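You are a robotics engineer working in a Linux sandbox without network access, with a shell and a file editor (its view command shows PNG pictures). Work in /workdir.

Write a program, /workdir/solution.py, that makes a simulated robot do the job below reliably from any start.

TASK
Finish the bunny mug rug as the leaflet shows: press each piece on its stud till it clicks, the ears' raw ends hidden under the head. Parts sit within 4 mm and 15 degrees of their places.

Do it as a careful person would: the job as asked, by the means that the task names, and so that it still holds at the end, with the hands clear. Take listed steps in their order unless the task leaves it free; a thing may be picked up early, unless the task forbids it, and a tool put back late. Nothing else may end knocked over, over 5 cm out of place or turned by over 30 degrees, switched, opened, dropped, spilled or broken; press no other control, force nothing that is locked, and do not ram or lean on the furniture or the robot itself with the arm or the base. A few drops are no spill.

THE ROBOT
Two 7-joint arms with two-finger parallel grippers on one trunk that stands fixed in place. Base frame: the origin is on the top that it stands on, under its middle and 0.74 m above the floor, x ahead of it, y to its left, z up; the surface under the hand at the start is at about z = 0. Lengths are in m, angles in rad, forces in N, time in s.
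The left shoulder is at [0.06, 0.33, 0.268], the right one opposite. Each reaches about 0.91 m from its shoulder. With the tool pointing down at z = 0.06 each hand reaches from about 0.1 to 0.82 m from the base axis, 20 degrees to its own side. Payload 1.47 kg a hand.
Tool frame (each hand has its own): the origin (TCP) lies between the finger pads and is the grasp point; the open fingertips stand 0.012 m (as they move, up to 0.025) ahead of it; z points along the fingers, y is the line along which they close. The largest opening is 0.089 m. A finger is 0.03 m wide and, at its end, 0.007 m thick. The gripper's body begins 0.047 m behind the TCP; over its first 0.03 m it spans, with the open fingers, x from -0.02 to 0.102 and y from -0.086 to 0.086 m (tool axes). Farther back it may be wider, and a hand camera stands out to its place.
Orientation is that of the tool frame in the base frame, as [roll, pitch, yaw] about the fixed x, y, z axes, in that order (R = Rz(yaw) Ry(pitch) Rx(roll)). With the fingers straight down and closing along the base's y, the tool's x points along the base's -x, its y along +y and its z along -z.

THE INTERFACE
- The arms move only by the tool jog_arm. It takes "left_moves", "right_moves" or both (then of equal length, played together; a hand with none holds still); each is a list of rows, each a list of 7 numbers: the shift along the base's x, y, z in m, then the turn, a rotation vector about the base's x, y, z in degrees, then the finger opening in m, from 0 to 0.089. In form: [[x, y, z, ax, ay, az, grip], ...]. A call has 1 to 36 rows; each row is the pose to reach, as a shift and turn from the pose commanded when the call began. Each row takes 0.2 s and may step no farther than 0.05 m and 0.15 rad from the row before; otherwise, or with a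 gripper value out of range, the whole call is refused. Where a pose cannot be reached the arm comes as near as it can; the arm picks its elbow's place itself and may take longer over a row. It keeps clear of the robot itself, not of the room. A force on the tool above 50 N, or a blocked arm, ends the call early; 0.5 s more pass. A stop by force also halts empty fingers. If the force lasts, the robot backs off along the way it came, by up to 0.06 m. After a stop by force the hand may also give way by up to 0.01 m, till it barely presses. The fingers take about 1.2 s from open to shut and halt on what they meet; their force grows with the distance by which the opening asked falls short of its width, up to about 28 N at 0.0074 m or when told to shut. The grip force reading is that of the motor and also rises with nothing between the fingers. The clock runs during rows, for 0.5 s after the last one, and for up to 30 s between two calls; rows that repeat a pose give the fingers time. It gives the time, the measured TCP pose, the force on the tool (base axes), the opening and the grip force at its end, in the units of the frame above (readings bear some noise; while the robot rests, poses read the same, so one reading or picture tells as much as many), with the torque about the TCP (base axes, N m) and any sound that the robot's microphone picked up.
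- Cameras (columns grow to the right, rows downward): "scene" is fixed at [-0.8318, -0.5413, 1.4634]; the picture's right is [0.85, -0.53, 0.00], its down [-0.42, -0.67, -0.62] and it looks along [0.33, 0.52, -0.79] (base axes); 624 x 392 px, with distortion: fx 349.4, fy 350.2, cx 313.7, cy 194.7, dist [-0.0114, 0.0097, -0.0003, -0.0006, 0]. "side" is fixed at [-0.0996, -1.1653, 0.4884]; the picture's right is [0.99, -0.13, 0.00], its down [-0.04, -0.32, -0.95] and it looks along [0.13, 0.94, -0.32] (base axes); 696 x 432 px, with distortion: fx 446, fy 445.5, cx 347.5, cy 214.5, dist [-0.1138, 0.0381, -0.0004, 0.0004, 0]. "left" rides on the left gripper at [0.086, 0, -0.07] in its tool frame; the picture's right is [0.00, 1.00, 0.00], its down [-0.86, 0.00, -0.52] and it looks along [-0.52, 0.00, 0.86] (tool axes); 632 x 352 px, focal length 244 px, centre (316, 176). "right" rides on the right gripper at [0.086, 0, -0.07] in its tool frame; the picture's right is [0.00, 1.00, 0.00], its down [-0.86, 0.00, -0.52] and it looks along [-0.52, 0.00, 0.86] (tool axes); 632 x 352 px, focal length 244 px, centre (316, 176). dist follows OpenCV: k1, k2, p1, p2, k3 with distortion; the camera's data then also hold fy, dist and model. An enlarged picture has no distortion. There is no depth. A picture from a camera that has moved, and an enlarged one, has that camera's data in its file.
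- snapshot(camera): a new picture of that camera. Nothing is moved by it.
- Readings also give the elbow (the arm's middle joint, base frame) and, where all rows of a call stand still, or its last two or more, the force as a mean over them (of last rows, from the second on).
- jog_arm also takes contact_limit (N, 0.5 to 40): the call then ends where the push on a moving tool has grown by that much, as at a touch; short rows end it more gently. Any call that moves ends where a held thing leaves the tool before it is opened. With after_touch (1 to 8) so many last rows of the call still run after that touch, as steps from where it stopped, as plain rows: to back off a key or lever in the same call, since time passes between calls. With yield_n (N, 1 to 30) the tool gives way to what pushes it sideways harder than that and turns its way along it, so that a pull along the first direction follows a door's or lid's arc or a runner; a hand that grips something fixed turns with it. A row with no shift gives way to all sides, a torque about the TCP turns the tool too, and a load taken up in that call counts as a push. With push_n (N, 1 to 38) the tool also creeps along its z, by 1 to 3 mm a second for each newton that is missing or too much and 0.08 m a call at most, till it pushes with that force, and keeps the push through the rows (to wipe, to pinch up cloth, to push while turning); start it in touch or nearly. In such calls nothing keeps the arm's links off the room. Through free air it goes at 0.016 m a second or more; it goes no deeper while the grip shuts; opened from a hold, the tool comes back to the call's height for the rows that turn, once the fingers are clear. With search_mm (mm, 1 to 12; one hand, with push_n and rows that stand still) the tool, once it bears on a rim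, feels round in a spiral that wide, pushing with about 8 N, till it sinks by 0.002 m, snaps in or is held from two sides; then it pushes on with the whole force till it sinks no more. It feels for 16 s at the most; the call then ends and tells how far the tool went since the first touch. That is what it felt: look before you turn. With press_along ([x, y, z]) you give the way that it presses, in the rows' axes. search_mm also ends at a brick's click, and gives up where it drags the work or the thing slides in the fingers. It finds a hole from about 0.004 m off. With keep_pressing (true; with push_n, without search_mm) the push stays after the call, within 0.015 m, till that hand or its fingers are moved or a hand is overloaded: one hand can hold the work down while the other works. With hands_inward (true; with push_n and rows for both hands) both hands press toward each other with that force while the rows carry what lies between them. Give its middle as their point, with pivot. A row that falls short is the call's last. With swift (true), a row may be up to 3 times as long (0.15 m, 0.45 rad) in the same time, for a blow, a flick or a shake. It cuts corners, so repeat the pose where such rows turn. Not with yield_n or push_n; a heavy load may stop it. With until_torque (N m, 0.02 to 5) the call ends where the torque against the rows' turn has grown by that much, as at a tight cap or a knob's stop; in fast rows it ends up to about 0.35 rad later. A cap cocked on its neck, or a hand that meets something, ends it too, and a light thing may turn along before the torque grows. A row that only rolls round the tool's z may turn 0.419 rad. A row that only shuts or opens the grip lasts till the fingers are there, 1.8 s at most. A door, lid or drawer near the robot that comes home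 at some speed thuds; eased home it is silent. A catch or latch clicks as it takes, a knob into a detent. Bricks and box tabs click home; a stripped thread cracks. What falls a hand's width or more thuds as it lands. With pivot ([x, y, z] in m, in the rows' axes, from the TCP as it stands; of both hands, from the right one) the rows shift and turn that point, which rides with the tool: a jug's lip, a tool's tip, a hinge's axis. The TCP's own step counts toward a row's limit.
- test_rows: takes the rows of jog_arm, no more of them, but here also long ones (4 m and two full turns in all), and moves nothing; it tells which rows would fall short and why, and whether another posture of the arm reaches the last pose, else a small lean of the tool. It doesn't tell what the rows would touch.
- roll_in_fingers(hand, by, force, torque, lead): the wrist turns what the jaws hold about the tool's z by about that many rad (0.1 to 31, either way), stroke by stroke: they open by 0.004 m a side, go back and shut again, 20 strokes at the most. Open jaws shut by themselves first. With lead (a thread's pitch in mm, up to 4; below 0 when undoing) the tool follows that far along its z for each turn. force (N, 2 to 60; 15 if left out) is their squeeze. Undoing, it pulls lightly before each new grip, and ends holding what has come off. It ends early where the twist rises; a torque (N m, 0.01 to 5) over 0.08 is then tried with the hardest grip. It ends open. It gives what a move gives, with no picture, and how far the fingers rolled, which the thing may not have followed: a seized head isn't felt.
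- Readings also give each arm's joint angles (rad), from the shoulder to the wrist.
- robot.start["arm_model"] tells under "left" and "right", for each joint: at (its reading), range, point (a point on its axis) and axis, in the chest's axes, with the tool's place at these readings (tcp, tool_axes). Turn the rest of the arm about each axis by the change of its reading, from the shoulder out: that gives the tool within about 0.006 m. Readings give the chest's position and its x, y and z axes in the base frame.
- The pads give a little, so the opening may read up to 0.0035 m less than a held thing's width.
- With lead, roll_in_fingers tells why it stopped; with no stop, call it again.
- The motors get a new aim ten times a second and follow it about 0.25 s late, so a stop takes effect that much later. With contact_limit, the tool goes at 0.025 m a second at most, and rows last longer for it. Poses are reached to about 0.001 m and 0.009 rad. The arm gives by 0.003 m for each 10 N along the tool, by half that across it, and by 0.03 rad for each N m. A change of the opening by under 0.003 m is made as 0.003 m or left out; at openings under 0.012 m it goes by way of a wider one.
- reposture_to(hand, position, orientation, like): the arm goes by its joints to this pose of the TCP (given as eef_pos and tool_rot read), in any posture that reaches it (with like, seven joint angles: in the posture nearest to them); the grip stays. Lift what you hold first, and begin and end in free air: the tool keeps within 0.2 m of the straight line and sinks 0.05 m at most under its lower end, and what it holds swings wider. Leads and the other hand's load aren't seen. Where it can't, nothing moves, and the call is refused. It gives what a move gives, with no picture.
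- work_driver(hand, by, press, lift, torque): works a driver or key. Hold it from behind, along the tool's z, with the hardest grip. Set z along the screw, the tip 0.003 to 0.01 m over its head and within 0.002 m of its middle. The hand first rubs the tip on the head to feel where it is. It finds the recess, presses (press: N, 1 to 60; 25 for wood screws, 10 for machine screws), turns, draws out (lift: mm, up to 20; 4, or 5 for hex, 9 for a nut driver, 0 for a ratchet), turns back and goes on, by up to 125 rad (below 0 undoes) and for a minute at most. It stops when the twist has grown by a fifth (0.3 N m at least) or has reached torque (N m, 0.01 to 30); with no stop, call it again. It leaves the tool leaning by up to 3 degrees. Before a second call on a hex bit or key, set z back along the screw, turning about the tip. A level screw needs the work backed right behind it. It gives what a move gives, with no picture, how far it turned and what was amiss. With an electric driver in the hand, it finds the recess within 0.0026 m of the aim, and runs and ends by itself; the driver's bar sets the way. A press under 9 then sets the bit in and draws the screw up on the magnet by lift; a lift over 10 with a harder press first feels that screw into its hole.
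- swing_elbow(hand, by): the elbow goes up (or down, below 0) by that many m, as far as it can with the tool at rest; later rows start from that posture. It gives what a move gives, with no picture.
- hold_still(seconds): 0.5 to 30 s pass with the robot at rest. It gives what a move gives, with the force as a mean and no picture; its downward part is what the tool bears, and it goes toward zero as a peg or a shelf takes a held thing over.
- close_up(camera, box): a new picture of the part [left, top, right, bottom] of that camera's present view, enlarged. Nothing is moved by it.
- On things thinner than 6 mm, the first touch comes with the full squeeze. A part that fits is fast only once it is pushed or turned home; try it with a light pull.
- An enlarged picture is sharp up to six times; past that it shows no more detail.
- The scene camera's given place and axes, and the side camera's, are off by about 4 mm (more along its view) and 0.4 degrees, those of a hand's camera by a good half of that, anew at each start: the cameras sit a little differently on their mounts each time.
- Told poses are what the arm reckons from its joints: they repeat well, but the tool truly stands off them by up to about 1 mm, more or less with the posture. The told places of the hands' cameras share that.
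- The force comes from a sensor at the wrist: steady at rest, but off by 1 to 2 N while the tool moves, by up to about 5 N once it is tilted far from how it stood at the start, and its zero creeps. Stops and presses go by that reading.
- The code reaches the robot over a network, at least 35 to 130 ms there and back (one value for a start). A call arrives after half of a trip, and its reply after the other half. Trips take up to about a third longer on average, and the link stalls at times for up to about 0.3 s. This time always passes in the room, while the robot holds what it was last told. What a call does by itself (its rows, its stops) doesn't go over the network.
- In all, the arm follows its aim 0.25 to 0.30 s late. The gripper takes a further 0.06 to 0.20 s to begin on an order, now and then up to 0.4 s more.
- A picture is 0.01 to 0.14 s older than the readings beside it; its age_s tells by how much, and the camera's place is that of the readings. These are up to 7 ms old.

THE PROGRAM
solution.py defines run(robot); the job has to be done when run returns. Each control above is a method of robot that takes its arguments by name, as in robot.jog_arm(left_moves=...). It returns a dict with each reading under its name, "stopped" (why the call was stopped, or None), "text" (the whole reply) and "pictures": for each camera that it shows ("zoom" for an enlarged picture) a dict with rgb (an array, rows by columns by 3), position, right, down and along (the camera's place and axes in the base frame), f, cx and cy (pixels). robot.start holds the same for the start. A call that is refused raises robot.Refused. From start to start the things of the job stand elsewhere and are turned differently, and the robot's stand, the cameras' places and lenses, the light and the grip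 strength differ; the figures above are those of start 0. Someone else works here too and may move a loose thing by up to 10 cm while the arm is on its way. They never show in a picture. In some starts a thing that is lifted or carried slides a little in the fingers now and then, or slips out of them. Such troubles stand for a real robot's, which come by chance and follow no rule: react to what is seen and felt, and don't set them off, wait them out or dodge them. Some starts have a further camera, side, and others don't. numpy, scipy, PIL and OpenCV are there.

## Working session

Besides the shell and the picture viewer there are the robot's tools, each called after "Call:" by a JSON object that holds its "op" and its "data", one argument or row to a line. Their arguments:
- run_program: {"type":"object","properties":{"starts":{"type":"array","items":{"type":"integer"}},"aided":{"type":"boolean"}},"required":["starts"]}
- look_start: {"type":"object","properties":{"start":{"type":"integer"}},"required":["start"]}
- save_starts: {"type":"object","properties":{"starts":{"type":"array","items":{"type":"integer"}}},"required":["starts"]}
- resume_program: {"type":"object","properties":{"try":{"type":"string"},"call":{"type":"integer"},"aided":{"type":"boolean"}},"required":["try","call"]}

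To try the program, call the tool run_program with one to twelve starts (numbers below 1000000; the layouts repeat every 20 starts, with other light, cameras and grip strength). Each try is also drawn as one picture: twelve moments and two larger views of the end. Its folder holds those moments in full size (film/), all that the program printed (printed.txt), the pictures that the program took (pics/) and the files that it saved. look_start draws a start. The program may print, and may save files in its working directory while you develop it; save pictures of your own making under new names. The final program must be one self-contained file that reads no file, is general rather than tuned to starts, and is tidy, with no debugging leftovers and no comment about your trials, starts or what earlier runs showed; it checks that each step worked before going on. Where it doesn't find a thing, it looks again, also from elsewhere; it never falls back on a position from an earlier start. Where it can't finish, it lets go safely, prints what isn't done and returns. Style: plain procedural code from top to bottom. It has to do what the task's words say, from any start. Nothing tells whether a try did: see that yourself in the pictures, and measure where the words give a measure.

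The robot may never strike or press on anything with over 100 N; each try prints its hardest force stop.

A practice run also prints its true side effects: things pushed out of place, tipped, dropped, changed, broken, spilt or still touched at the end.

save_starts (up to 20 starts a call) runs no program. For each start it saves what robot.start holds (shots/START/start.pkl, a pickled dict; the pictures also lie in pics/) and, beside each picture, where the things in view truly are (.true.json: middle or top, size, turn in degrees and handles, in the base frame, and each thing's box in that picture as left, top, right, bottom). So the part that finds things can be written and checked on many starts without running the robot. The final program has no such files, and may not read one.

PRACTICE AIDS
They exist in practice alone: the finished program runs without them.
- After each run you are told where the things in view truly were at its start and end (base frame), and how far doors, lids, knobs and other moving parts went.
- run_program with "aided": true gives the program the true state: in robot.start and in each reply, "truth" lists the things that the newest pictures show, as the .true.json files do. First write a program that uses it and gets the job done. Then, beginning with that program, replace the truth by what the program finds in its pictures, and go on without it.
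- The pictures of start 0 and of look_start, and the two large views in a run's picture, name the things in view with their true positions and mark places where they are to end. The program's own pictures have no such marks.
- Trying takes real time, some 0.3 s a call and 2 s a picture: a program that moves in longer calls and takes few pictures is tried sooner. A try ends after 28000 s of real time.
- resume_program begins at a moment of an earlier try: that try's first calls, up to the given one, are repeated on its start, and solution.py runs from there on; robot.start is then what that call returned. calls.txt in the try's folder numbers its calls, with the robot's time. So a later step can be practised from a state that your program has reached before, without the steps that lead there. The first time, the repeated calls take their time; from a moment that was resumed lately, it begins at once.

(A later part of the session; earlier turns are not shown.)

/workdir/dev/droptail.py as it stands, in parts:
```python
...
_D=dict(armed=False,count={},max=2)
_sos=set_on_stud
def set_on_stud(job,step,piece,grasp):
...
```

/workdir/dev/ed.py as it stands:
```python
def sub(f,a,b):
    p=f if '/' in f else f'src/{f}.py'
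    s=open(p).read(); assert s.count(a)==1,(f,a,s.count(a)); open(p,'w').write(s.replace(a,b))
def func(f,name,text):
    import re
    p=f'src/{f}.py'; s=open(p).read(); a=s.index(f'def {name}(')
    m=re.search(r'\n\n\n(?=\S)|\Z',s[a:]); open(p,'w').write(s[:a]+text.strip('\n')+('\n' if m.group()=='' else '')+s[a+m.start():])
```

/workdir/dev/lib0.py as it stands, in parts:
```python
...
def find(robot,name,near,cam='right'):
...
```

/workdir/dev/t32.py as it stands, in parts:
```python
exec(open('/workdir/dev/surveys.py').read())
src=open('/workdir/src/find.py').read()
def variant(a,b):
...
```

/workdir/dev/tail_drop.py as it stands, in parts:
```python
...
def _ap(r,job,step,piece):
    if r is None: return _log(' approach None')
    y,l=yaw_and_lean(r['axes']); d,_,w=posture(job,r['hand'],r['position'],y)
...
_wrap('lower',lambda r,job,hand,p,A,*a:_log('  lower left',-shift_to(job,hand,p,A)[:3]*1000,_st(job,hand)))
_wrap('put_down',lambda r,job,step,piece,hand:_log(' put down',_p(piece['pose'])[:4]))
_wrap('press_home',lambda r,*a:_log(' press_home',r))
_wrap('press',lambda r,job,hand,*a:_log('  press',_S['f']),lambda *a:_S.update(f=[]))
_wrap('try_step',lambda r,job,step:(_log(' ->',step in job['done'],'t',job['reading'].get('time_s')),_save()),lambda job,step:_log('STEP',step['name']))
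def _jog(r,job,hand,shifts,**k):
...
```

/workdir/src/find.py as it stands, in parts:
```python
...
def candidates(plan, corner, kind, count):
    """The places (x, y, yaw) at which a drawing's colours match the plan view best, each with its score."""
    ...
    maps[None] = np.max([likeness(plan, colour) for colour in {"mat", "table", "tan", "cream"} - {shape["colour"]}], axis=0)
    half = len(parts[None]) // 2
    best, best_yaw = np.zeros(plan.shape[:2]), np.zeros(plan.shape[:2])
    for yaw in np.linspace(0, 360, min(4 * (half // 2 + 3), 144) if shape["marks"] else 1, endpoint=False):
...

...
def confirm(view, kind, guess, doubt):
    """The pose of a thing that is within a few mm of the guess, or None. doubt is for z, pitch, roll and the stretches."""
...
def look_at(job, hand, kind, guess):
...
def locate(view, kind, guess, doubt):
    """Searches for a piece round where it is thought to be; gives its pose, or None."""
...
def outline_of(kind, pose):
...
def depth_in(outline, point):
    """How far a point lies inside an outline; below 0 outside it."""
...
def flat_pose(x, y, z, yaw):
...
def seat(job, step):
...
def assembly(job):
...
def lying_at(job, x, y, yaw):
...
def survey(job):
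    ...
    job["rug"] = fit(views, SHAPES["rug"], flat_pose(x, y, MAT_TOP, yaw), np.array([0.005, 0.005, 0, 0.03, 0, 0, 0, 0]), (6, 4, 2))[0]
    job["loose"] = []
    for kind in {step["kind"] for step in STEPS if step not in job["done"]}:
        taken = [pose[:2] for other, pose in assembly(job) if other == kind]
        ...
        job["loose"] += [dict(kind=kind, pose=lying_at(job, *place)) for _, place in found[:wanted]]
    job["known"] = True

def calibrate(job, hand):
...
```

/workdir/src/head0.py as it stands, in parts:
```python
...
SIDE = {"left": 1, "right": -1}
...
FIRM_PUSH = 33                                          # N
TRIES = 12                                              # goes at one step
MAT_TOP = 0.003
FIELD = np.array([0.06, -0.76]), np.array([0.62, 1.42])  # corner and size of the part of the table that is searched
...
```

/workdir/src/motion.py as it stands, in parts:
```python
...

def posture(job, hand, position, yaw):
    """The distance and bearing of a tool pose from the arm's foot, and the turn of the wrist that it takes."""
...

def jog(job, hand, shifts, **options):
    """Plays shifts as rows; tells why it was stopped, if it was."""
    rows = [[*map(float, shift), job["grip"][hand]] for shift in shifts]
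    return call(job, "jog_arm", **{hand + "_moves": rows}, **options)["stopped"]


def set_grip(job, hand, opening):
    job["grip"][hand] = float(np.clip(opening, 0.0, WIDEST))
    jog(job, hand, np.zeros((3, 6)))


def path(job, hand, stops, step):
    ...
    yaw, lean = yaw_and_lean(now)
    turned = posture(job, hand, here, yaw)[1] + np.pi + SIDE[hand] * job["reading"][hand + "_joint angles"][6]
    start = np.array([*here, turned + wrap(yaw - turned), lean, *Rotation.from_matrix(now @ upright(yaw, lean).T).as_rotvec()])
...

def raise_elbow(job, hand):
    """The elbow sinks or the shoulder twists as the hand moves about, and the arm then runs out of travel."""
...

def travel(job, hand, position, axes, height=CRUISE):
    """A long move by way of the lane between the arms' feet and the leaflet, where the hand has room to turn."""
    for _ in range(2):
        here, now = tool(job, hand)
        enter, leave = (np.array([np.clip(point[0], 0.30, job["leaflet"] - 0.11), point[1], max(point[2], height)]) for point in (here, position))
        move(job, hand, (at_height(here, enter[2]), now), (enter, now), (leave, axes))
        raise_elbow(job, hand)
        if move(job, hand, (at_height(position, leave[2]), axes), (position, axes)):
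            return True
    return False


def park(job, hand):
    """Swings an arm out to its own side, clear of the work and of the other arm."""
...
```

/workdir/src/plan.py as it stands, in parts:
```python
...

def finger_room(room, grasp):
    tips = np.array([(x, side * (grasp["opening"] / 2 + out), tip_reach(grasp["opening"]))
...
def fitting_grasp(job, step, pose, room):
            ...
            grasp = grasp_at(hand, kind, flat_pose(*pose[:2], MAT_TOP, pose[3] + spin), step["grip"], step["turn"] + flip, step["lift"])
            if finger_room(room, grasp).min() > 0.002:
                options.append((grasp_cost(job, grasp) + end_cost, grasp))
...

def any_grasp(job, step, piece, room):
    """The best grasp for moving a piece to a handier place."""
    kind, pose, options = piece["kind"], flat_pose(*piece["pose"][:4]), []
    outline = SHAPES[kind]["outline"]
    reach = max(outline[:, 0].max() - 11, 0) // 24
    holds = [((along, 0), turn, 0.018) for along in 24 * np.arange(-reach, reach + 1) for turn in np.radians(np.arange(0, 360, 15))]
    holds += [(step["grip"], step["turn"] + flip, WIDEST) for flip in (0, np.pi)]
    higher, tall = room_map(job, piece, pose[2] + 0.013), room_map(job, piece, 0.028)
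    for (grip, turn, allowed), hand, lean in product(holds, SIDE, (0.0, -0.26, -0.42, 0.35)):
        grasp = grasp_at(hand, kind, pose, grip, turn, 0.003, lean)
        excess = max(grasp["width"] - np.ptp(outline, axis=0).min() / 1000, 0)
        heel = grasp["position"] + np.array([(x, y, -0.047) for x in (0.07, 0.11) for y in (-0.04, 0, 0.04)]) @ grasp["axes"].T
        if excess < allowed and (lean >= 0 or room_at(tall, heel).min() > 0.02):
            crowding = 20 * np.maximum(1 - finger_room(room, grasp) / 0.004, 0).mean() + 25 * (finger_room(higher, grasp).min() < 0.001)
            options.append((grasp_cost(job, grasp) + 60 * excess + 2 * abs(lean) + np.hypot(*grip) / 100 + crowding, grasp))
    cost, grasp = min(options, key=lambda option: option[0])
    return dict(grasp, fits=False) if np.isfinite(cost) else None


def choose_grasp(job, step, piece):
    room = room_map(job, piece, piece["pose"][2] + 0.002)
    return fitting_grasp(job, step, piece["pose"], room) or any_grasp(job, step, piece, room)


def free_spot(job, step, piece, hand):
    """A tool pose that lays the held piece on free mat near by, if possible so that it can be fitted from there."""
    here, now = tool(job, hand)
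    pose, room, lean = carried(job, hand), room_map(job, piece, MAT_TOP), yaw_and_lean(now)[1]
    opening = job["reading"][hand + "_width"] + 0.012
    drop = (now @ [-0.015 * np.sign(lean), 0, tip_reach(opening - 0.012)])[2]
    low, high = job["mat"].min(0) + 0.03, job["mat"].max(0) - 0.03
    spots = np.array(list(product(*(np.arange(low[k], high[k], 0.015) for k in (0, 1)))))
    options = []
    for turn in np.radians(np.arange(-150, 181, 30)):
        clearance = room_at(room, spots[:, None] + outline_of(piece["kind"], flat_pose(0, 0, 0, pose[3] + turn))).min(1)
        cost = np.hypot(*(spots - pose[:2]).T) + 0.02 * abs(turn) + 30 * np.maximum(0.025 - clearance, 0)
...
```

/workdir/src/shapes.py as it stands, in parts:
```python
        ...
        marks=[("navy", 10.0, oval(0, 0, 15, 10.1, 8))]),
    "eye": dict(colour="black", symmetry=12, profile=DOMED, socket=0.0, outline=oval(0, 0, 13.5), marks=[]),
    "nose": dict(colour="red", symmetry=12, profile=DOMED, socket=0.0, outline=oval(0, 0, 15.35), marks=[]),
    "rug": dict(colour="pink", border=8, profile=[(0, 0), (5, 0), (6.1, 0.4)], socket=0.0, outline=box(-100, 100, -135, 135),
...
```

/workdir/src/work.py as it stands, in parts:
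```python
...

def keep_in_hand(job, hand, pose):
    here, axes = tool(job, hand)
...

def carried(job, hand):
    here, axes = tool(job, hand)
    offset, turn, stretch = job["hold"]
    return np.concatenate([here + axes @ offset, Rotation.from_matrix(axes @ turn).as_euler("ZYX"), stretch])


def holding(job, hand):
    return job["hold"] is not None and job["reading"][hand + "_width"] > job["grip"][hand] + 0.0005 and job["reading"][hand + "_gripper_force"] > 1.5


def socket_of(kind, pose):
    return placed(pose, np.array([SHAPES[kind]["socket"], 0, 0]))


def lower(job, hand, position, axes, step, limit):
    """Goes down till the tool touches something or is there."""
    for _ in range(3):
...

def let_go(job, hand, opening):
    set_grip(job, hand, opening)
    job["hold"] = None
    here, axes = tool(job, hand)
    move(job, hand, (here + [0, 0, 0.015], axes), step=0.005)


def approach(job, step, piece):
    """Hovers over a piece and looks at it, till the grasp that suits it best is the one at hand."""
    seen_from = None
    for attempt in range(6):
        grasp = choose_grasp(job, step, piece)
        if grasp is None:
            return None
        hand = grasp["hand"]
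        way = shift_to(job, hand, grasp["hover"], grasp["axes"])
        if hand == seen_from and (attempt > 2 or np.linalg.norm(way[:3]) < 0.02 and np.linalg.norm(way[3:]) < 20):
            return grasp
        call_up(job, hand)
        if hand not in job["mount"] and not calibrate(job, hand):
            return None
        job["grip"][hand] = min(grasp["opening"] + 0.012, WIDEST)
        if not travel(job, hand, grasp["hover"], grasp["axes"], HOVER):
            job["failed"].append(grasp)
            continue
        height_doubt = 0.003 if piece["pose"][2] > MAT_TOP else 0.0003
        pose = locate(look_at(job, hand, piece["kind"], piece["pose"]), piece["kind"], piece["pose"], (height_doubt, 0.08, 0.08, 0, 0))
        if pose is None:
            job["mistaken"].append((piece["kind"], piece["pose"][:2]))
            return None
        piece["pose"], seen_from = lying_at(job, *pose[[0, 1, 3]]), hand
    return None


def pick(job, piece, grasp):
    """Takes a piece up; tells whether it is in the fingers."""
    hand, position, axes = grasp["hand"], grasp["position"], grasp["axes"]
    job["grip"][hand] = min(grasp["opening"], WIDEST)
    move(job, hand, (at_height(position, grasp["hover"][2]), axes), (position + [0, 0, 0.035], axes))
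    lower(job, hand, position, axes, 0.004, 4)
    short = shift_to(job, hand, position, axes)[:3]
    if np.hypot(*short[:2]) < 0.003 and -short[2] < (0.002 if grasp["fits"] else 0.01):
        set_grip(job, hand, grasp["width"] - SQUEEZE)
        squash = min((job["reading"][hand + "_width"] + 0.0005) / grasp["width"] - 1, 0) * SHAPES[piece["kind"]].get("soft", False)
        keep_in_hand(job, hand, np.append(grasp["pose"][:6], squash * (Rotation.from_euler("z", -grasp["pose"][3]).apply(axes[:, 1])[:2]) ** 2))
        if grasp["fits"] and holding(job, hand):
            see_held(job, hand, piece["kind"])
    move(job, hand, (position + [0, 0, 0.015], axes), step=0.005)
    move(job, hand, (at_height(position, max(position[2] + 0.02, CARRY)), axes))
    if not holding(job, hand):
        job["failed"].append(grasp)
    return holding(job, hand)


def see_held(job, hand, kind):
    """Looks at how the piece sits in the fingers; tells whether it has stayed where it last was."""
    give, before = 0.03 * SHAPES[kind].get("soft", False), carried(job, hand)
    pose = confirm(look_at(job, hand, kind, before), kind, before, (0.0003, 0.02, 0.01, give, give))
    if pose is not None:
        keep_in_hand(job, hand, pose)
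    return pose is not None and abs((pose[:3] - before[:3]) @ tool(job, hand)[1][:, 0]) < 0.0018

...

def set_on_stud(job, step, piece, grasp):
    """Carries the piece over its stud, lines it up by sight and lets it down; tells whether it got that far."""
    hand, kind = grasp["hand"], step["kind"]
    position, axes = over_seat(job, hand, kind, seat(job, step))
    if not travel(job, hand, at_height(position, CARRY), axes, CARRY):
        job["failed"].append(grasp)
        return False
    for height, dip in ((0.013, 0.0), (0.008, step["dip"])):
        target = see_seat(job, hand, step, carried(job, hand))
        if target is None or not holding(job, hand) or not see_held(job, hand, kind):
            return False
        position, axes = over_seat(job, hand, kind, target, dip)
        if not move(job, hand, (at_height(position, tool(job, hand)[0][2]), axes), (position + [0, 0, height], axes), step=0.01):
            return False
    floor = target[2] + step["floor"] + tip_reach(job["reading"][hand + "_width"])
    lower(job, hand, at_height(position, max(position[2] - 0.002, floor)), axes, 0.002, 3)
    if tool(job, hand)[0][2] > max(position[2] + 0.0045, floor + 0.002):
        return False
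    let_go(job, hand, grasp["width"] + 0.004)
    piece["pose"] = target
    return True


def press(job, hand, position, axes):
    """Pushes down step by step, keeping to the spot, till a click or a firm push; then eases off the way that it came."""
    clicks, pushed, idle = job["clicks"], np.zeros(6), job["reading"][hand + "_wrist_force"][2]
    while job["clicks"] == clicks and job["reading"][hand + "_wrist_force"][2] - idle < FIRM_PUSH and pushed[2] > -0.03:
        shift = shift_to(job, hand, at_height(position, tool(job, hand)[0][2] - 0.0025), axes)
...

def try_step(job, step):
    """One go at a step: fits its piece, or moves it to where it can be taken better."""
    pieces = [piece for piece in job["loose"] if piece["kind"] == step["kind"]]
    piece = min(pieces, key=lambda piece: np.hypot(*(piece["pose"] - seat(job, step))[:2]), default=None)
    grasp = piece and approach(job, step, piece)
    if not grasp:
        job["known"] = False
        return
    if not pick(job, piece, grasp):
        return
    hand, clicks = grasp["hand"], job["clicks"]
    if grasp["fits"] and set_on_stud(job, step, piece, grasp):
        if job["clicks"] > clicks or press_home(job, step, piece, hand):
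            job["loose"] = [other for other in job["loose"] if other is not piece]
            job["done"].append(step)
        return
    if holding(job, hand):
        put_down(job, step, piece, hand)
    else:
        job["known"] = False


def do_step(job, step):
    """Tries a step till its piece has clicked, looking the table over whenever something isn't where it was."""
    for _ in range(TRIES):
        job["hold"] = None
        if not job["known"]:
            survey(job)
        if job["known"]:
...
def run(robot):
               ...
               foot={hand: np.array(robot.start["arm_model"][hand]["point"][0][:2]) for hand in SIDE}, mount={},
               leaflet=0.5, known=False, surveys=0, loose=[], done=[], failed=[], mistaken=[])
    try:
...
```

View /workdir/dev/v.png

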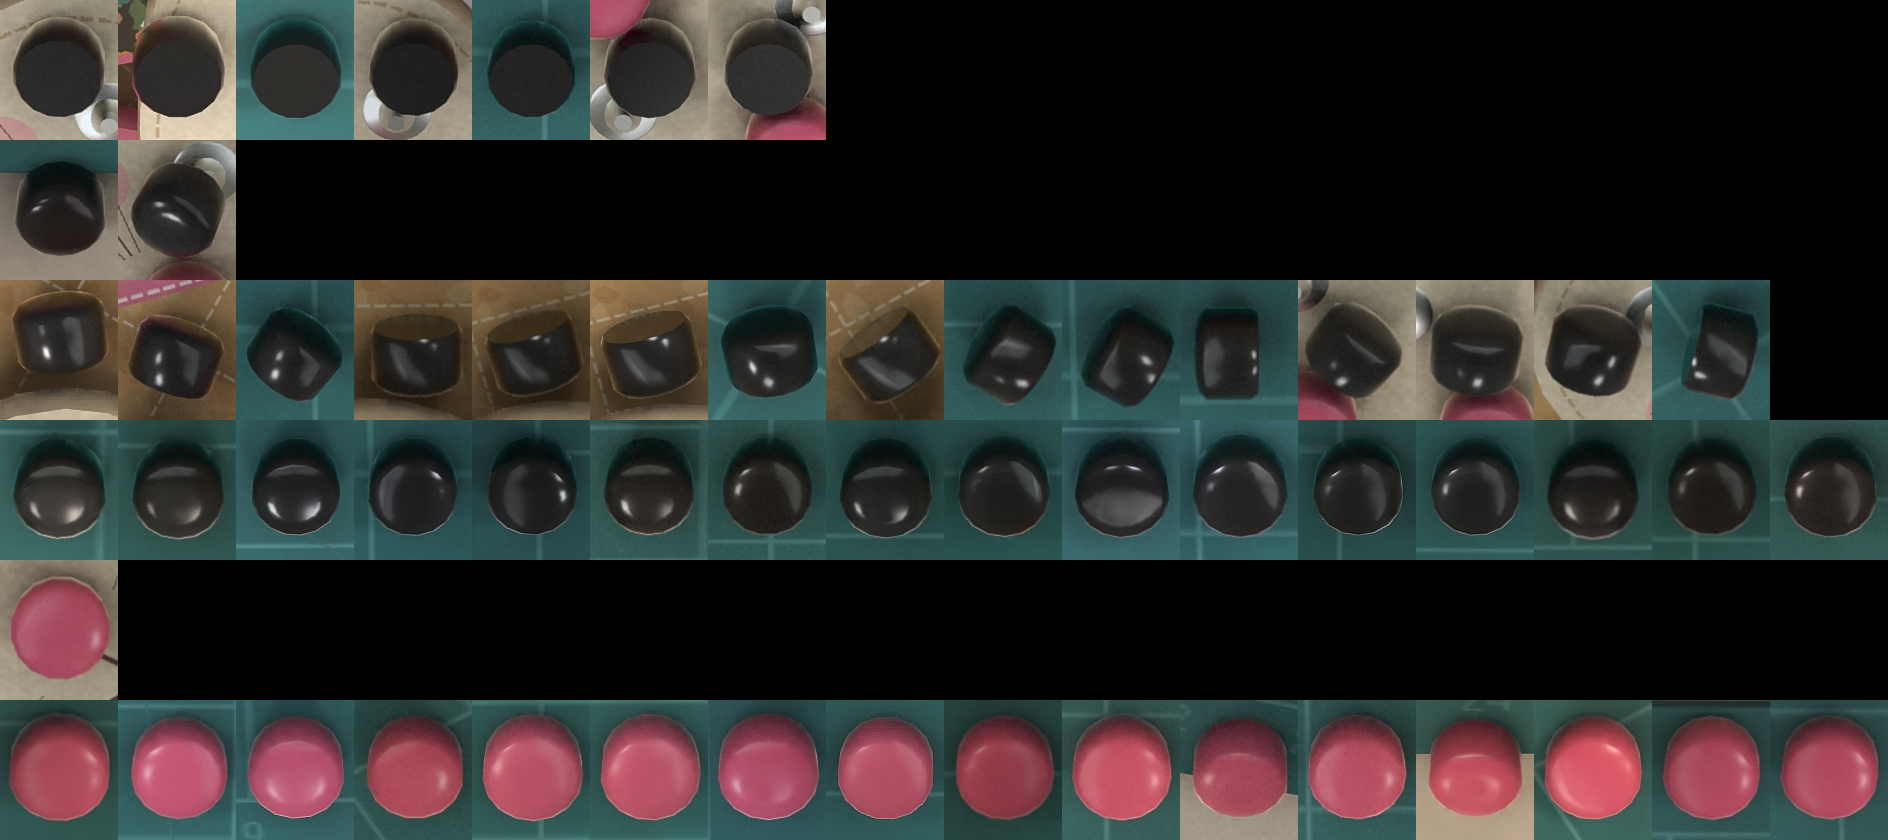

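```bash
cd /workdir && cp -r src src_old4 && python3 - <<'E'
exec(open('dev/ed.py').read())
# ---- motion
func('motion','jog','''
def jog(job, hand, shifts, **options):
    """Plays shifts as rows; tells why it was stopped, if it was."""
    rows = [[*map(float, shift), job["grip"][hand]] for shift in shifts]
    stopped = call(job, "jog_arm", **{hand + "_moves": rows}, **options)["stopped"]
    if job["hold"] and "left the tool" in (stopped or ""):
        job["upset"].add(job["hold"]["piece"]["kind"])
        released(job, hand)
    return stopped
''')
func('motion','raise_elbow','''
def raise_elbow(job, hand, needs_must):
    """The elbow sinks or the shoulder twists as the hand moves about, and the arm then runs out of travel."""
    if abs(joint(job, hand, 2)) > 0.35:
        with suppress(job["robot"].Refused):
            call(job, "swing_elbow", hand=hand, by=0.3)
    if abs(joint(job, hand, 2)) > 1.2 and (needs_must or not job["hold"]):
        here, now = tool(job, hand)
        spot, axes = np.append(job["foot"][hand] + [0.3, 0], 0.3), upright(np.pi)
        move(job, hand, (at_height(here, spot[2]), now), (spot, axes))
        with suppress(job["robot"].Refused):
            call(job, "reposture_to", hand=hand, position=spot.tolist(), like=EASY_POSTURE,
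                 orientation=Rotation.from_matrix(axes).as_euler("xyz").tolist())
''')
func('motion','travel','''
def travel(job, hand, position, axes, height=CRUISE):
    """A long move by way of the lane between the arms' feet and the leaflet, where the hand has room to turn."""
    for again in (False, True):
        here, now = tool(job, hand)
        enter, leave = (np.array([np.clip(x, 0.30, job["leaflet"] - 0.11), y, max(z, height)])
                        for x, y, z in (here, position))
        move(job, hand, (at_height(here, enter[2]), now), (enter, now), (leave, axes))
        raise_elbow(job, hand, again)
        if move(job, hand, (at_height(position, leave[2]), axes), (position, axes)):
            return True
    return False
''')
sub('motion','''def posture(job''','''def joint(job, hand, index):
    return job["reading"][hand + "_joint angles"][index]


def posture(job''')
sub('motion','SIDE[hand] * job["reading"][hand + "_joint angles"][6]','SIDE[hand] * joint(job, hand, 6)')
sub('head0','MAT_TOP = 0.003','EASY_POSTURE = [0.0, -0.3, 0.0, 2.0, 0.0, 1.4, 0.0]\nMAT_TOP = 0.003')
sub('head0','TRIES = 12 ','TRIES = 15 ')
# ---- shapes
sub('shapes','"eye": dict(colour="black", symmetry=12,','"eye": dict(colour="black", gloss=0.12, symmetry=12,')
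sub('shapes','"nose": dict(colour="red", symmetry=12,','"nose": dict(colour="red", gloss=0.028, symmetry=12,')
# ---- find
sub('find','''    half = len(parts[None]) // 2
''','''    maps[None] = np.maximum(maps[None], 0.3 * (1 - maps[shape["colour"]]))
    half = len(parts[None]) // 2
''')
func('find','belief','''
def twins(job, kind):
    """The fitted pieces of that kind, which a loose one could be mistaken for."""
    return [(other, pose) for other, pose in assembly(job) if other == kind]


def find_loose(job, views, plan, kind):
    """The likeliest poses of the loose pieces of one kind, by their colours in the plan and their edges in the views.

    A find counts for less off the mat, where such a piece is fitted, and where a closer look has shown none."""
    fitted, found = twins(job, kind), []
    views = [covered(view, fitted) for view in views]
    doubt = np.array([0.003, 0.003, 0.002, 0.08 * bool(SHAPES[kind]["marks"]), 0.08, 0.08, 0, 0])
    for score, place in candidates(plan, FIELD[0], kind, 8):
        rough, fits = lying_at(job, *place), []
        for view in sorted(views, key=lambda view: np.linalg.norm(view["eye"] - rough[:3]))[:2]:
            parallax = (view["eye"] - rough[:3])[:2] * (rough[2] - MAT_TOP) / view["eye"][2]
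            fits.append(fit([view], SHAPES[kind], rough + np.pad(parallax, (0, 6)), doubt, (5, 2.5, 1.2, 0.8)))
        pose, match, _ = max(fits, key=lambda result: result[1])
        letdowns = sum(other == kind and np.hypot(*(pose - spot)[:2]) < 0.015 for other, spot in fitted + job["mistaken"])
        belief = score + match + 3 * min(depth_in(job["mat"], pose) + 0.02, 0) - 0.3 * letdowns
        found.append((belief, lying_at(job, *pose[[0, 1, 3]])))
    found.sort(key=lambda option: -option[0])
    return [pose for _, pose in found[:sum(step["kind"] == kind for step in STEPS) - len(fitted)]]
''')
s=open('src/find.py').read()
a=s.index('    job["loose"] = []\n'); b=s.index('    job["known"] = True')
s=s[:a]+'''    kinds = sorted({step["kind"] for step in STEPS if step not in job["done"]})
    job["loose"] = [dict(kind=kind, pose=pose) for kind in kinds for pose in find_loose(job, views, plan, kind)]
'''+s[b:]
s=s.rstrip('\n')+'''


def is_matt(view, kind, pose):
    """A button's dome shows highlights; its flat back doesn't."""
    face = np.vstack([SHAPES[kind]["outline"] * share for share in (0.25, 0.4, 0.55, 0.65, 0.72)])
    face = placed(pose, np.pad(face, ((0, 0), (0, 1)), constant_values=DOMED[-1][0]))
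    return np.std(sample(view["tones"], project(view, face)[None])[..., 2]) / 0.3 < SHAPES[kind]["gloss"]


def dome_direction(job, hand, piece):
    """Looks at a button aslant and from straight above; gives the direction in which its dome points."""
    kind, pose, shape = piece["kind"], piece["pose"], SHAPES[piece["kind"]]
    view = look_at(job, hand, kind, pose)
    standing = confirm(view, kind, pose, (0.0003, 0, 0, 0, 0))
    if standing is not None and is_matt(view, kind, standing):
        return np.array([0.0, 0.0, -1.0])
    axes = upright(yaw_and_lean(tool(job, hand)[1])[0], 0.35)
    travel(job, hand, pose[:3] + [0, 0, 0.19] - axes @ CAMERA_AT, axes)
    view = look_at(job, hand, kind, pose)
    radius, doubt = shape["outline"].max(), np.array([0.003, 0.003, 0, 0.3, 0, 0, 0, 0])
    section = mirrored([(height - DOMED[-1][0] / 2, radius - inset) for height, inset in DOMED[::-1]])
    toppled = dict(shape, outline=section, profile=[(radius, 0.0)])
    fits = [fit([view], drawing, flat_pose(*pose[:3], yaw), doubt, (5, 2.5, 1.2, 0.6)) + (drawing,)
            for drawing, count in ((shape, 1), (toppled, 12)) for yaw in np.arange(count) * 2 * np.pi / count]
    seen, _, _, drawing = max(fits, key=lambda result: result[1])
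    if drawing is shape:
        return np.array([0.0, 0.0, 1.0])
    piece["pose"] = flat_pose(*seen[:3], 0.0)
    return heading(seen[3])
'''
open('src/find.py','w').write(s)
# ---- plan
func('plan','finger_room','''
def finger_room(room, grasp, between=False):
    """The room under the open fingertips, or under the space between them."""
    reach = grasp["opening"] / 2
    across = np.linspace(-reach, reach, 9) if between else (-reach - 0.007, -reach, reach, reach + 0.007)
    tips = np.array([(x, y, tip_reach(grasp["opening"])) for x in np.linspace(-0.015, 0.015, 7) for y in across])
    return room_at(room, grasp["position"] + tips @ grasp["axes"].T)
''')
sub('plan','''            if finger_room(room, grasp).min() > 0.002:''','''            if min(finger_room(room, grasp).min(), finger_room(room, grasp, between=True).min()) > 0.002:''')
func('plan','any_grasp','''
def any_grasp(job, step, piece, room):
    """The best grasp for moving a piece to a handier place."""
    kind, pose, options = piece["kind"], flat_pose(*piece["pose"][:4]), []
    outline, turns = SHAPES[kind]["outline"], np.radians(np.arange(0, 360, 15))
    narrowest, reach = np.ptp(outline, axis=0).min() / 1000, max(outline[:, 0].max() - 11, 0) // 24
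    holds = [((along, 0), turn, 0.018) for along in 24 * np.arange(-reach, reach + 1) for turn in turns]
    holds += [(step["grip"], step["turn"] + flip, WIDEST) for flip in (0, np.pi)]
    holds = [(*hold, lean) for hold in holds for lean in (0.0, -0.26, -0.42, 0.35)]
    if narrowest < 0.02:
        holds += [(aside * heading(turn)[:2], turn, 0.018, 0.0) for aside in (-11, 11) for turn in turns]
    higher, tall = room_map(job, piece, pose[2] + 0.013), room_map(job, piece, 0.028)
    for (grip, turn, allowed, lean), hand in product(holds, SIDE):
        grasp = grasp_at(hand, kind, pose, grip, turn, 0.003, lean)
        excess = max(grasp["width"] - narrowest, 0)
        heel = np.array([(x, y, -0.047) for x in (0.07, 0.11) for y in (-0.04, 0, 0.04)]) @ grasp["axes"].T
        if excess < allowed and (lean >= 0 or room_at(tall, grasp["position"] + heel).min() > 0.02):
            crowding = (20 * np.maximum(1 - finger_room(room, grasp) / 0.004, 0).mean()
                        + 20 * (finger_room(room, grasp, between=True) < 0.001).mean()
                        + 25 * (finger_room(higher, grasp).min() < 0.001))
            cost = grasp_cost(job, grasp) + 60 * excess + 2 * abs(lean) + np.hypot(*grip) / 100 + crowding
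            options.append((cost, dict(grasp, width=grasp["width"] - excess * (allowed < WIDEST), fits=False)))
    cost, grasp = min(options, key=lambda option: option[0])
    return grasp if np.isfinite(cost) else None


def tipping_grasp(job, hand, piece, dome):
    """A grasp from which leaning the hand over turns a button's dome upward, or failing that, downward."""
    wanted = np.arctan2(-dome[1], -dome[0])
    options = []
    for turn in np.arange(12) * np.pi / 6 if dome[2] else (wanted, wanted + np.pi):
        grasp = grasp_at(hand, piece["kind"], flat_pose(*piece["pose"][:3], 0.0), -9 * heading(turn)[:2], turn, 0.003)
        options.append((grasp_cost(job, grasp) + 2 * (dome @ heading(turn) > 0), dict(grasp, fits=False)))
    return min(options, key=lambda option: option[0])[1]
''')
func('plan','free_spot','''
def free_spot(job, step, piece, hand, tip):
    """A tool pose, leaning tip farther than now, that lays the held piece on free mat near by.

    If possible, the piece can be fitted from there."""
    here, now = tool(job, hand)
    pose, room = carried(job, hand), room_map(job, piece, MAT_TOP)
    yaw, lean = yaw_and_lean(now)
    width = job["reading"][hand + "_width"]
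    height = MAT_TOP + 0.0005 - (upright(yaw, lean + tip) @ [-0.015 * np.sign(lean + tip), 0, tip_reach(width)])[2]
    low, high = job["mat"].min(0) + 0.03, job["mat"].max(0) - 0.03
    spots = np.array(list(product(*(np.arange(low[k], high[k], 0.015) for k in (0, 1)))))
    options = []
    for turn in np.radians(np.arange(-150, 181, 30)):
        footprint = outline_of(piece["kind"], flat_pose(0, 0, 0, pose[3] + turn))
        if tip:
            footprint = np.vstack([footprint, np.outer([0.02, 0.04, 0.06, 0.08], heading(yaw + turn)[:2])])
        clearance = room_at(room, spots[:, None] + footprint).min(1)
        cost = np.hypot(*(spots - pose[:2]).T) + 0.02 * abs(turn) + 30 * np.maximum(0.025 - clearance, 0)
        options += [(cost[k], spots[k], turn) for k in np.flatnonzero(clearance > 0.008)]
    reachable = []
    for _, spot, turn in sorted(options, key=lambda option: option[0]):
        axes = upright(yaw + turn, lean + tip)
        position = at_height(np.append(spot, 0) - axes @ now.T @ (pose[:3] - here), height)
        awkward = tip and abs(posture(job, hand, position, yaw + turn)[2]) > 0.6
        if not awkward and strain(job, hand, position, axes, width + 0.012) < 0.8:
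            reachable.append((position, axes))
            grasp = fitting_grasp(job, step, flat_pose(*spot, MAT_TOP, pose[3] + turn), room)
            if grasp and grasp_cost(job, grasp) < 1.2:
                return position, axes
            if len(reachable) > 300:
                break
    return reachable[0] if reachable else (at_height(here, MAT_TOP + tip_reach(width)), now)
''')
# ---- work
func('work','keep_in_hand','''
def keep_in_hand(job, hand, piece, pose):
    here, axes = tool(job, hand)
    turn = axes.T @ Rotation.from_euler("ZYX", pose[3:6]).as_matrix()
    job["hold"] = dict(piece=piece, offset=(pose[:3] - here) @ axes, turn=turn, stretch=pose[6:])
''')
func('work','carried','''
def carried(job, hand):
    """The pose of the piece in the fingers."""
    (here, axes), hold = tool(job, hand), job["hold"]
    angles = Rotation.from_matrix(axes @ hold["turn"]).as_euler("ZYX")
    return np.concatenate([here + axes @ hold["offset"], angles, hold["stretch"]])


def released(job, hand):
    """The piece has left the fingers, and is taken to lie under them."""
    if job["hold"]:
        job["hold"]["piece"]["pose"] = lying_at(job, *carried(job, hand)[[0, 1, 3]])
    job["hold"] = None
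''')
func('work','holding','''
def holding(job, hand):
    reading = job["reading"]
    return bool(job["hold"]) and reading[hand + "_width"] > 0.006 and reading[hand + "_gripper_force"] > 1.5


def push_on(job, hand):
    """The upward force on the tool."""
    return job["reading"][hand + "_wrist_force"][2]
''')
func('work','let_go','''
def let_go(job, hand, opening):
    released(job, hand)
    set_grip(job, hand, opening)
    here, axes = tool(job, hand)
    move(job, hand, (here + [0, 0, 0.015], axes), step=0.005)
''')
func('work','approach','''
def approach(job, step, piece):
    """Hovers over a piece and looks at it, till the grasp that suits it best is the one at hand."""
    kind, seen_from, settled = piece["kind"], None, False
    for attempt in range(6):
        grasp = choose_grasp(job, step, piece)
        if grasp is None:
            return None
        hand, guess = grasp["hand"], piece["pose"]
        way = shift_to(job, hand, grasp["hover"], grasp["axes"])
        at_hand = settled and np.linalg.norm(way[:3]) < 0.02 and np.linalg.norm(way[3:]) < 20
        if hand == seen_from and (at_hand or attempt > 2):
            return grasp
        call_up(job, hand)
        if hand not in job["mount"] and not calibrate(job, hand):
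            return None
        job["grip"][hand] = min(grasp["opening"] + 0.012, WIDEST)
        if not travel(job, hand, grasp["hover"], grasp["axes"], HOVER):
            job["failed"].append(grasp)
            continue
        view = covered(look_at(job, hand, kind, guess), twins(job, kind))
        pose = locate(view, kind, guess, (0.003 if guess[2] > MAT_TOP else 0.0003, 0.08, 0.08, 0, 0))
        if pose is None:
            if piece.get("surveyed"):
                job["mistaken"].append((kind, guess))
            return None
        piece["pose"], seen_from = lying_at(job, *pose[[0, 1, 3]]), hand
        settled = abs(piece["pose"][2] - guess[2]) < 0.004
    return None
''')
sub('work','''            if piece.get("surveyed"):
                job["mistaken"].append((kind, guess))
''','''            job["mistaken"] += [(kind, guess)] * (piece["found"] is guess)
''')
sub('find','dict(kind=kind, pose=pose) for kind','dict(kind=kind, pose=pose, found=pose) for kind')
func('work','pick','''
def pick(job, piece, grasp):
    """Takes a piece up; tells whether it is in the fingers, and nothing hangs from it."""
    hand, position, axes, pose = grasp["hand"], grasp["position"], grasp["axes"], grasp["pose"]
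    opening = job["grip"][hand] = min(grasp["opening"], WIDEST)
    move(job, hand, (at_height(position, grasp["hover"][2]), axes), (position + [0, 0, 0.035], axes))
    idle = push_on(job, hand)
    lower(job, hand, position, axes, 0.004, 4)
    short = shift_to(job, hand, position, axes)[:3]
    if np.hypot(*short[:2]) < 0.003 and -short[2] < (0.002 if grasp["fits"] else 0.01):
        set_grip(job, hand, grasp["width"] - SQUEEZE)
        squash = min((job["reading"][hand + "_width"] + 0.0005) / grasp["width"] - 1, 0)
        across = Rotation.from_euler("z", -pose[3]).apply(axes[:, 1])[:2]
        keep_in_hand(job, hand, piece, np.append(pose[:6], squash * across ** 2 * ("soft" in SHAPES[piece["kind"]])))
    if holding(job, hand):
        if grasp["fits"]:
            see_held(job, hand, piece)
        move(job, hand, (position + [0, 0, 0.015], axes), step=0.005)
        move(job, hand, (at_height(position, max(position[2] + 0.025, CARRY)), axes))
        if holding(job, hand) and (grasp["fits"] or idle - push_on(job, hand) < TOO_HEAVY):
            return True
        if job["hold"]:
            lower(job, hand, position, axes, 0.004, 4)
    job["failed"].append(grasp)
    let_go(job, hand, opening)
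    return False
''')
sub('head0','TRIES =','TOO_HEAVY = 0.9                                         # N; no piece weighs as much, the rug does\nTRIES =')
func('work','see_held','''
def see_held(job, hand, piece):
    """Looks at how the piece sits in the fingers; tells whether it has stayed where it last was."""
    kind, before = piece["kind"], carried(job, hand)
    give = 0.03 * ("soft" in SHAPES[kind])
    pose = confirm(look_at(job, hand, kind, before), kind, before, (0.0003, 0.02, 0.01, give, give))
    if pose is not None:
        keep_in_hand(job, hand, piece, pose)
    return pose is not None and abs((pose[:3] - before[:3]) @ tool(job, hand)[1][:, 0]) < 0.0018
''')
func('work','put_down','''
def put_down(job, step, piece, hand, tip=0.0):
    """Lays the held piece on a free spot of the mat, tipped over by that angle."""
    lean = yaw_and_lean(tool(job, hand)[1])[1]
    position, axes = free_spot(job, step, piece, hand, tip)
    above = position + [0, 0, 0.03 + 0.03 * tip], upright(yaw_and_lean(axes)[0], lean)
    travel(job, hand, *above, CARRY)
    if tip:
        move(job, hand, (above[0], axes), (position + [0, 0, 0.02], axes))
    if job["hold"]:
        lower(job, hand, position, axes, 0.003, 3)
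    let_go(job, hand, job["reading"][hand + "_width"] + 0.014)
    if tip:
        move(job, hand, (above[0], axes), above)
''')
func('work','set_on_stud','''
def set_on_stud(job, step, piece, grasp):
    """Carries the piece over its stud, lines it up by sight and lets it down; tells whether it got that far."""
    hand, kind = grasp["hand"], step["kind"]
    position, axes = over_seat(job, hand, kind, seat(job, step))
    if not travel(job, hand, at_height(position, CARRY), axes, CARRY):
        job["failed"].append(grasp)
        return False
    for height, dip in ((0.013, 0.0), (0.008, step["dip"])):
        target = see_seat(job, hand, step, carried(job, hand)) if holding(job, hand) else None
        if target is None or not see_held(job, hand, piece):
            return False
        position, axes = over_seat(job, hand, kind, target, dip)
        level = at_height(position, tool(job, hand)[0][2])
        if not move(job, hand, (level, axes), (position + [0, 0, height], axes), step=0.01):
            return False
    floor = target[2] + step["floor"] + tip_reach(job["reading"][hand + "_width"])
    lower(job, hand, at_height(position, max(position[2] - 0.002, floor)), axes, 0.002, 3)
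    if tool(job, hand)[0][2] > max(position[2] + 0.0045, floor + 0.002):
        job["upset"].add(kind)
        return False
    let_go(job, hand, grasp["width"] + 0.004)
    piece["pose"] = target
    return True
''')
sub('work','job["clicks"], np.zeros(6), job["reading"][hand + "_wrist_force"][2]','job["clicks"], np.zeros(6), push_on(job, hand)')
sub('work','job["reading"][hand + "_wrist_force"][2] - idle','push_on(job, hand) - idle')
func('work','try_step','''
def try_step(job, step):
    """One go at a step: fits its piece, moves it to where it can be taken better, or rights it."""
    kind, place = step["kind"], seat(job, step)
    pieces = [piece for piece in job["loose"] if piece["kind"] == kind]
    piece = min(pieces, key=lambda piece: np.hypot(*(piece["pose"] - place)[:2]))
    grasp, tip = approach(job, step, piece), 0.0
    if grasp is None:
        job["known"] = False
        return
    hand = grasp["hand"]
    if grasp["fits"] and kind in job["upset"] and "gloss" in SHAPES[kind]:
        dome = dome_direction(job, hand, piece)
        if dome[2] < 1:
            grasp, tip = tipping_grasp(job, hand, piece, dome), 1.3 if dome[2] else 1.1
            travel(job, hand, grasp["hover"], grasp["axes"], HOVER)
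    if not pick(job, piece, grasp):
        return
    clicks = job["clicks"]
    if grasp["fits"] and set_on_stud(job, step, piece, grasp):
        if job["clicks"] > clicks or press_home(job, step, piece, hand):
            job["loose"] = [other for other in job["loose"] if other is not piece]
            job["done"].append(step)
        else:
            job["upset"].add(kind)
    elif job["hold"]:
        put_down(job, step, piece, hand, tip)
''')
sub('work','''        job["hold"] = None
        if not job["known"]:''','''        if not job["known"]:''')
sub('work','failed=[], mistaken=[])','failed=[], mistaken=[], upset=set())')
sub('work','''    if holding(job, hand):
        here, axes = tool(job, hand)
        lower(job, hand, at_height(here, tip_reach(0))''','''    if job["hold"]:
        here, axes = tool(job, hand)
        lower(job, hand, at_height(here, tip_reach(0))''')
E
grep -n "soft" src/*.py | cut -c1-100; sed -n 1,4p src/plan.py; tail -3 src/motion.py
```

```text
src/shapes.py:28:    "head": dict(colour="cream", soft=True, profile=PADDED, socket=0.0, outline=ova
src/shapes.py:31:    "paw": dict(colour="cream", soft=True, profile=PADDED, socket=0.0, outline=oval
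src/shapes.py:33:    "carrot": dict(colour="orange", soft=True, profile=PADDED, socket=4.5, outline=
src/vision.py:144:    def errors(units, traces, soft):
src/vision.py:148:        return np.append(weight * np.sign(miss) * np.sqrt(np.log1p((miss / soft) *
src/work.py:95:        keep_in_hand(job, hand, piece, np.append(pose[:6], squash * across ** 2 * ("s
src/work.py:113:    give = 0.03 * ("soft" in SHAPES[kind])


# ---------------------------------------------------------------- choosing grasps

        move(job, hand, (np.array([0.3, SIDE[hand] * 0.58, 0.25]), upright(np.pi + SIDE[hand] * 0.8)))
```

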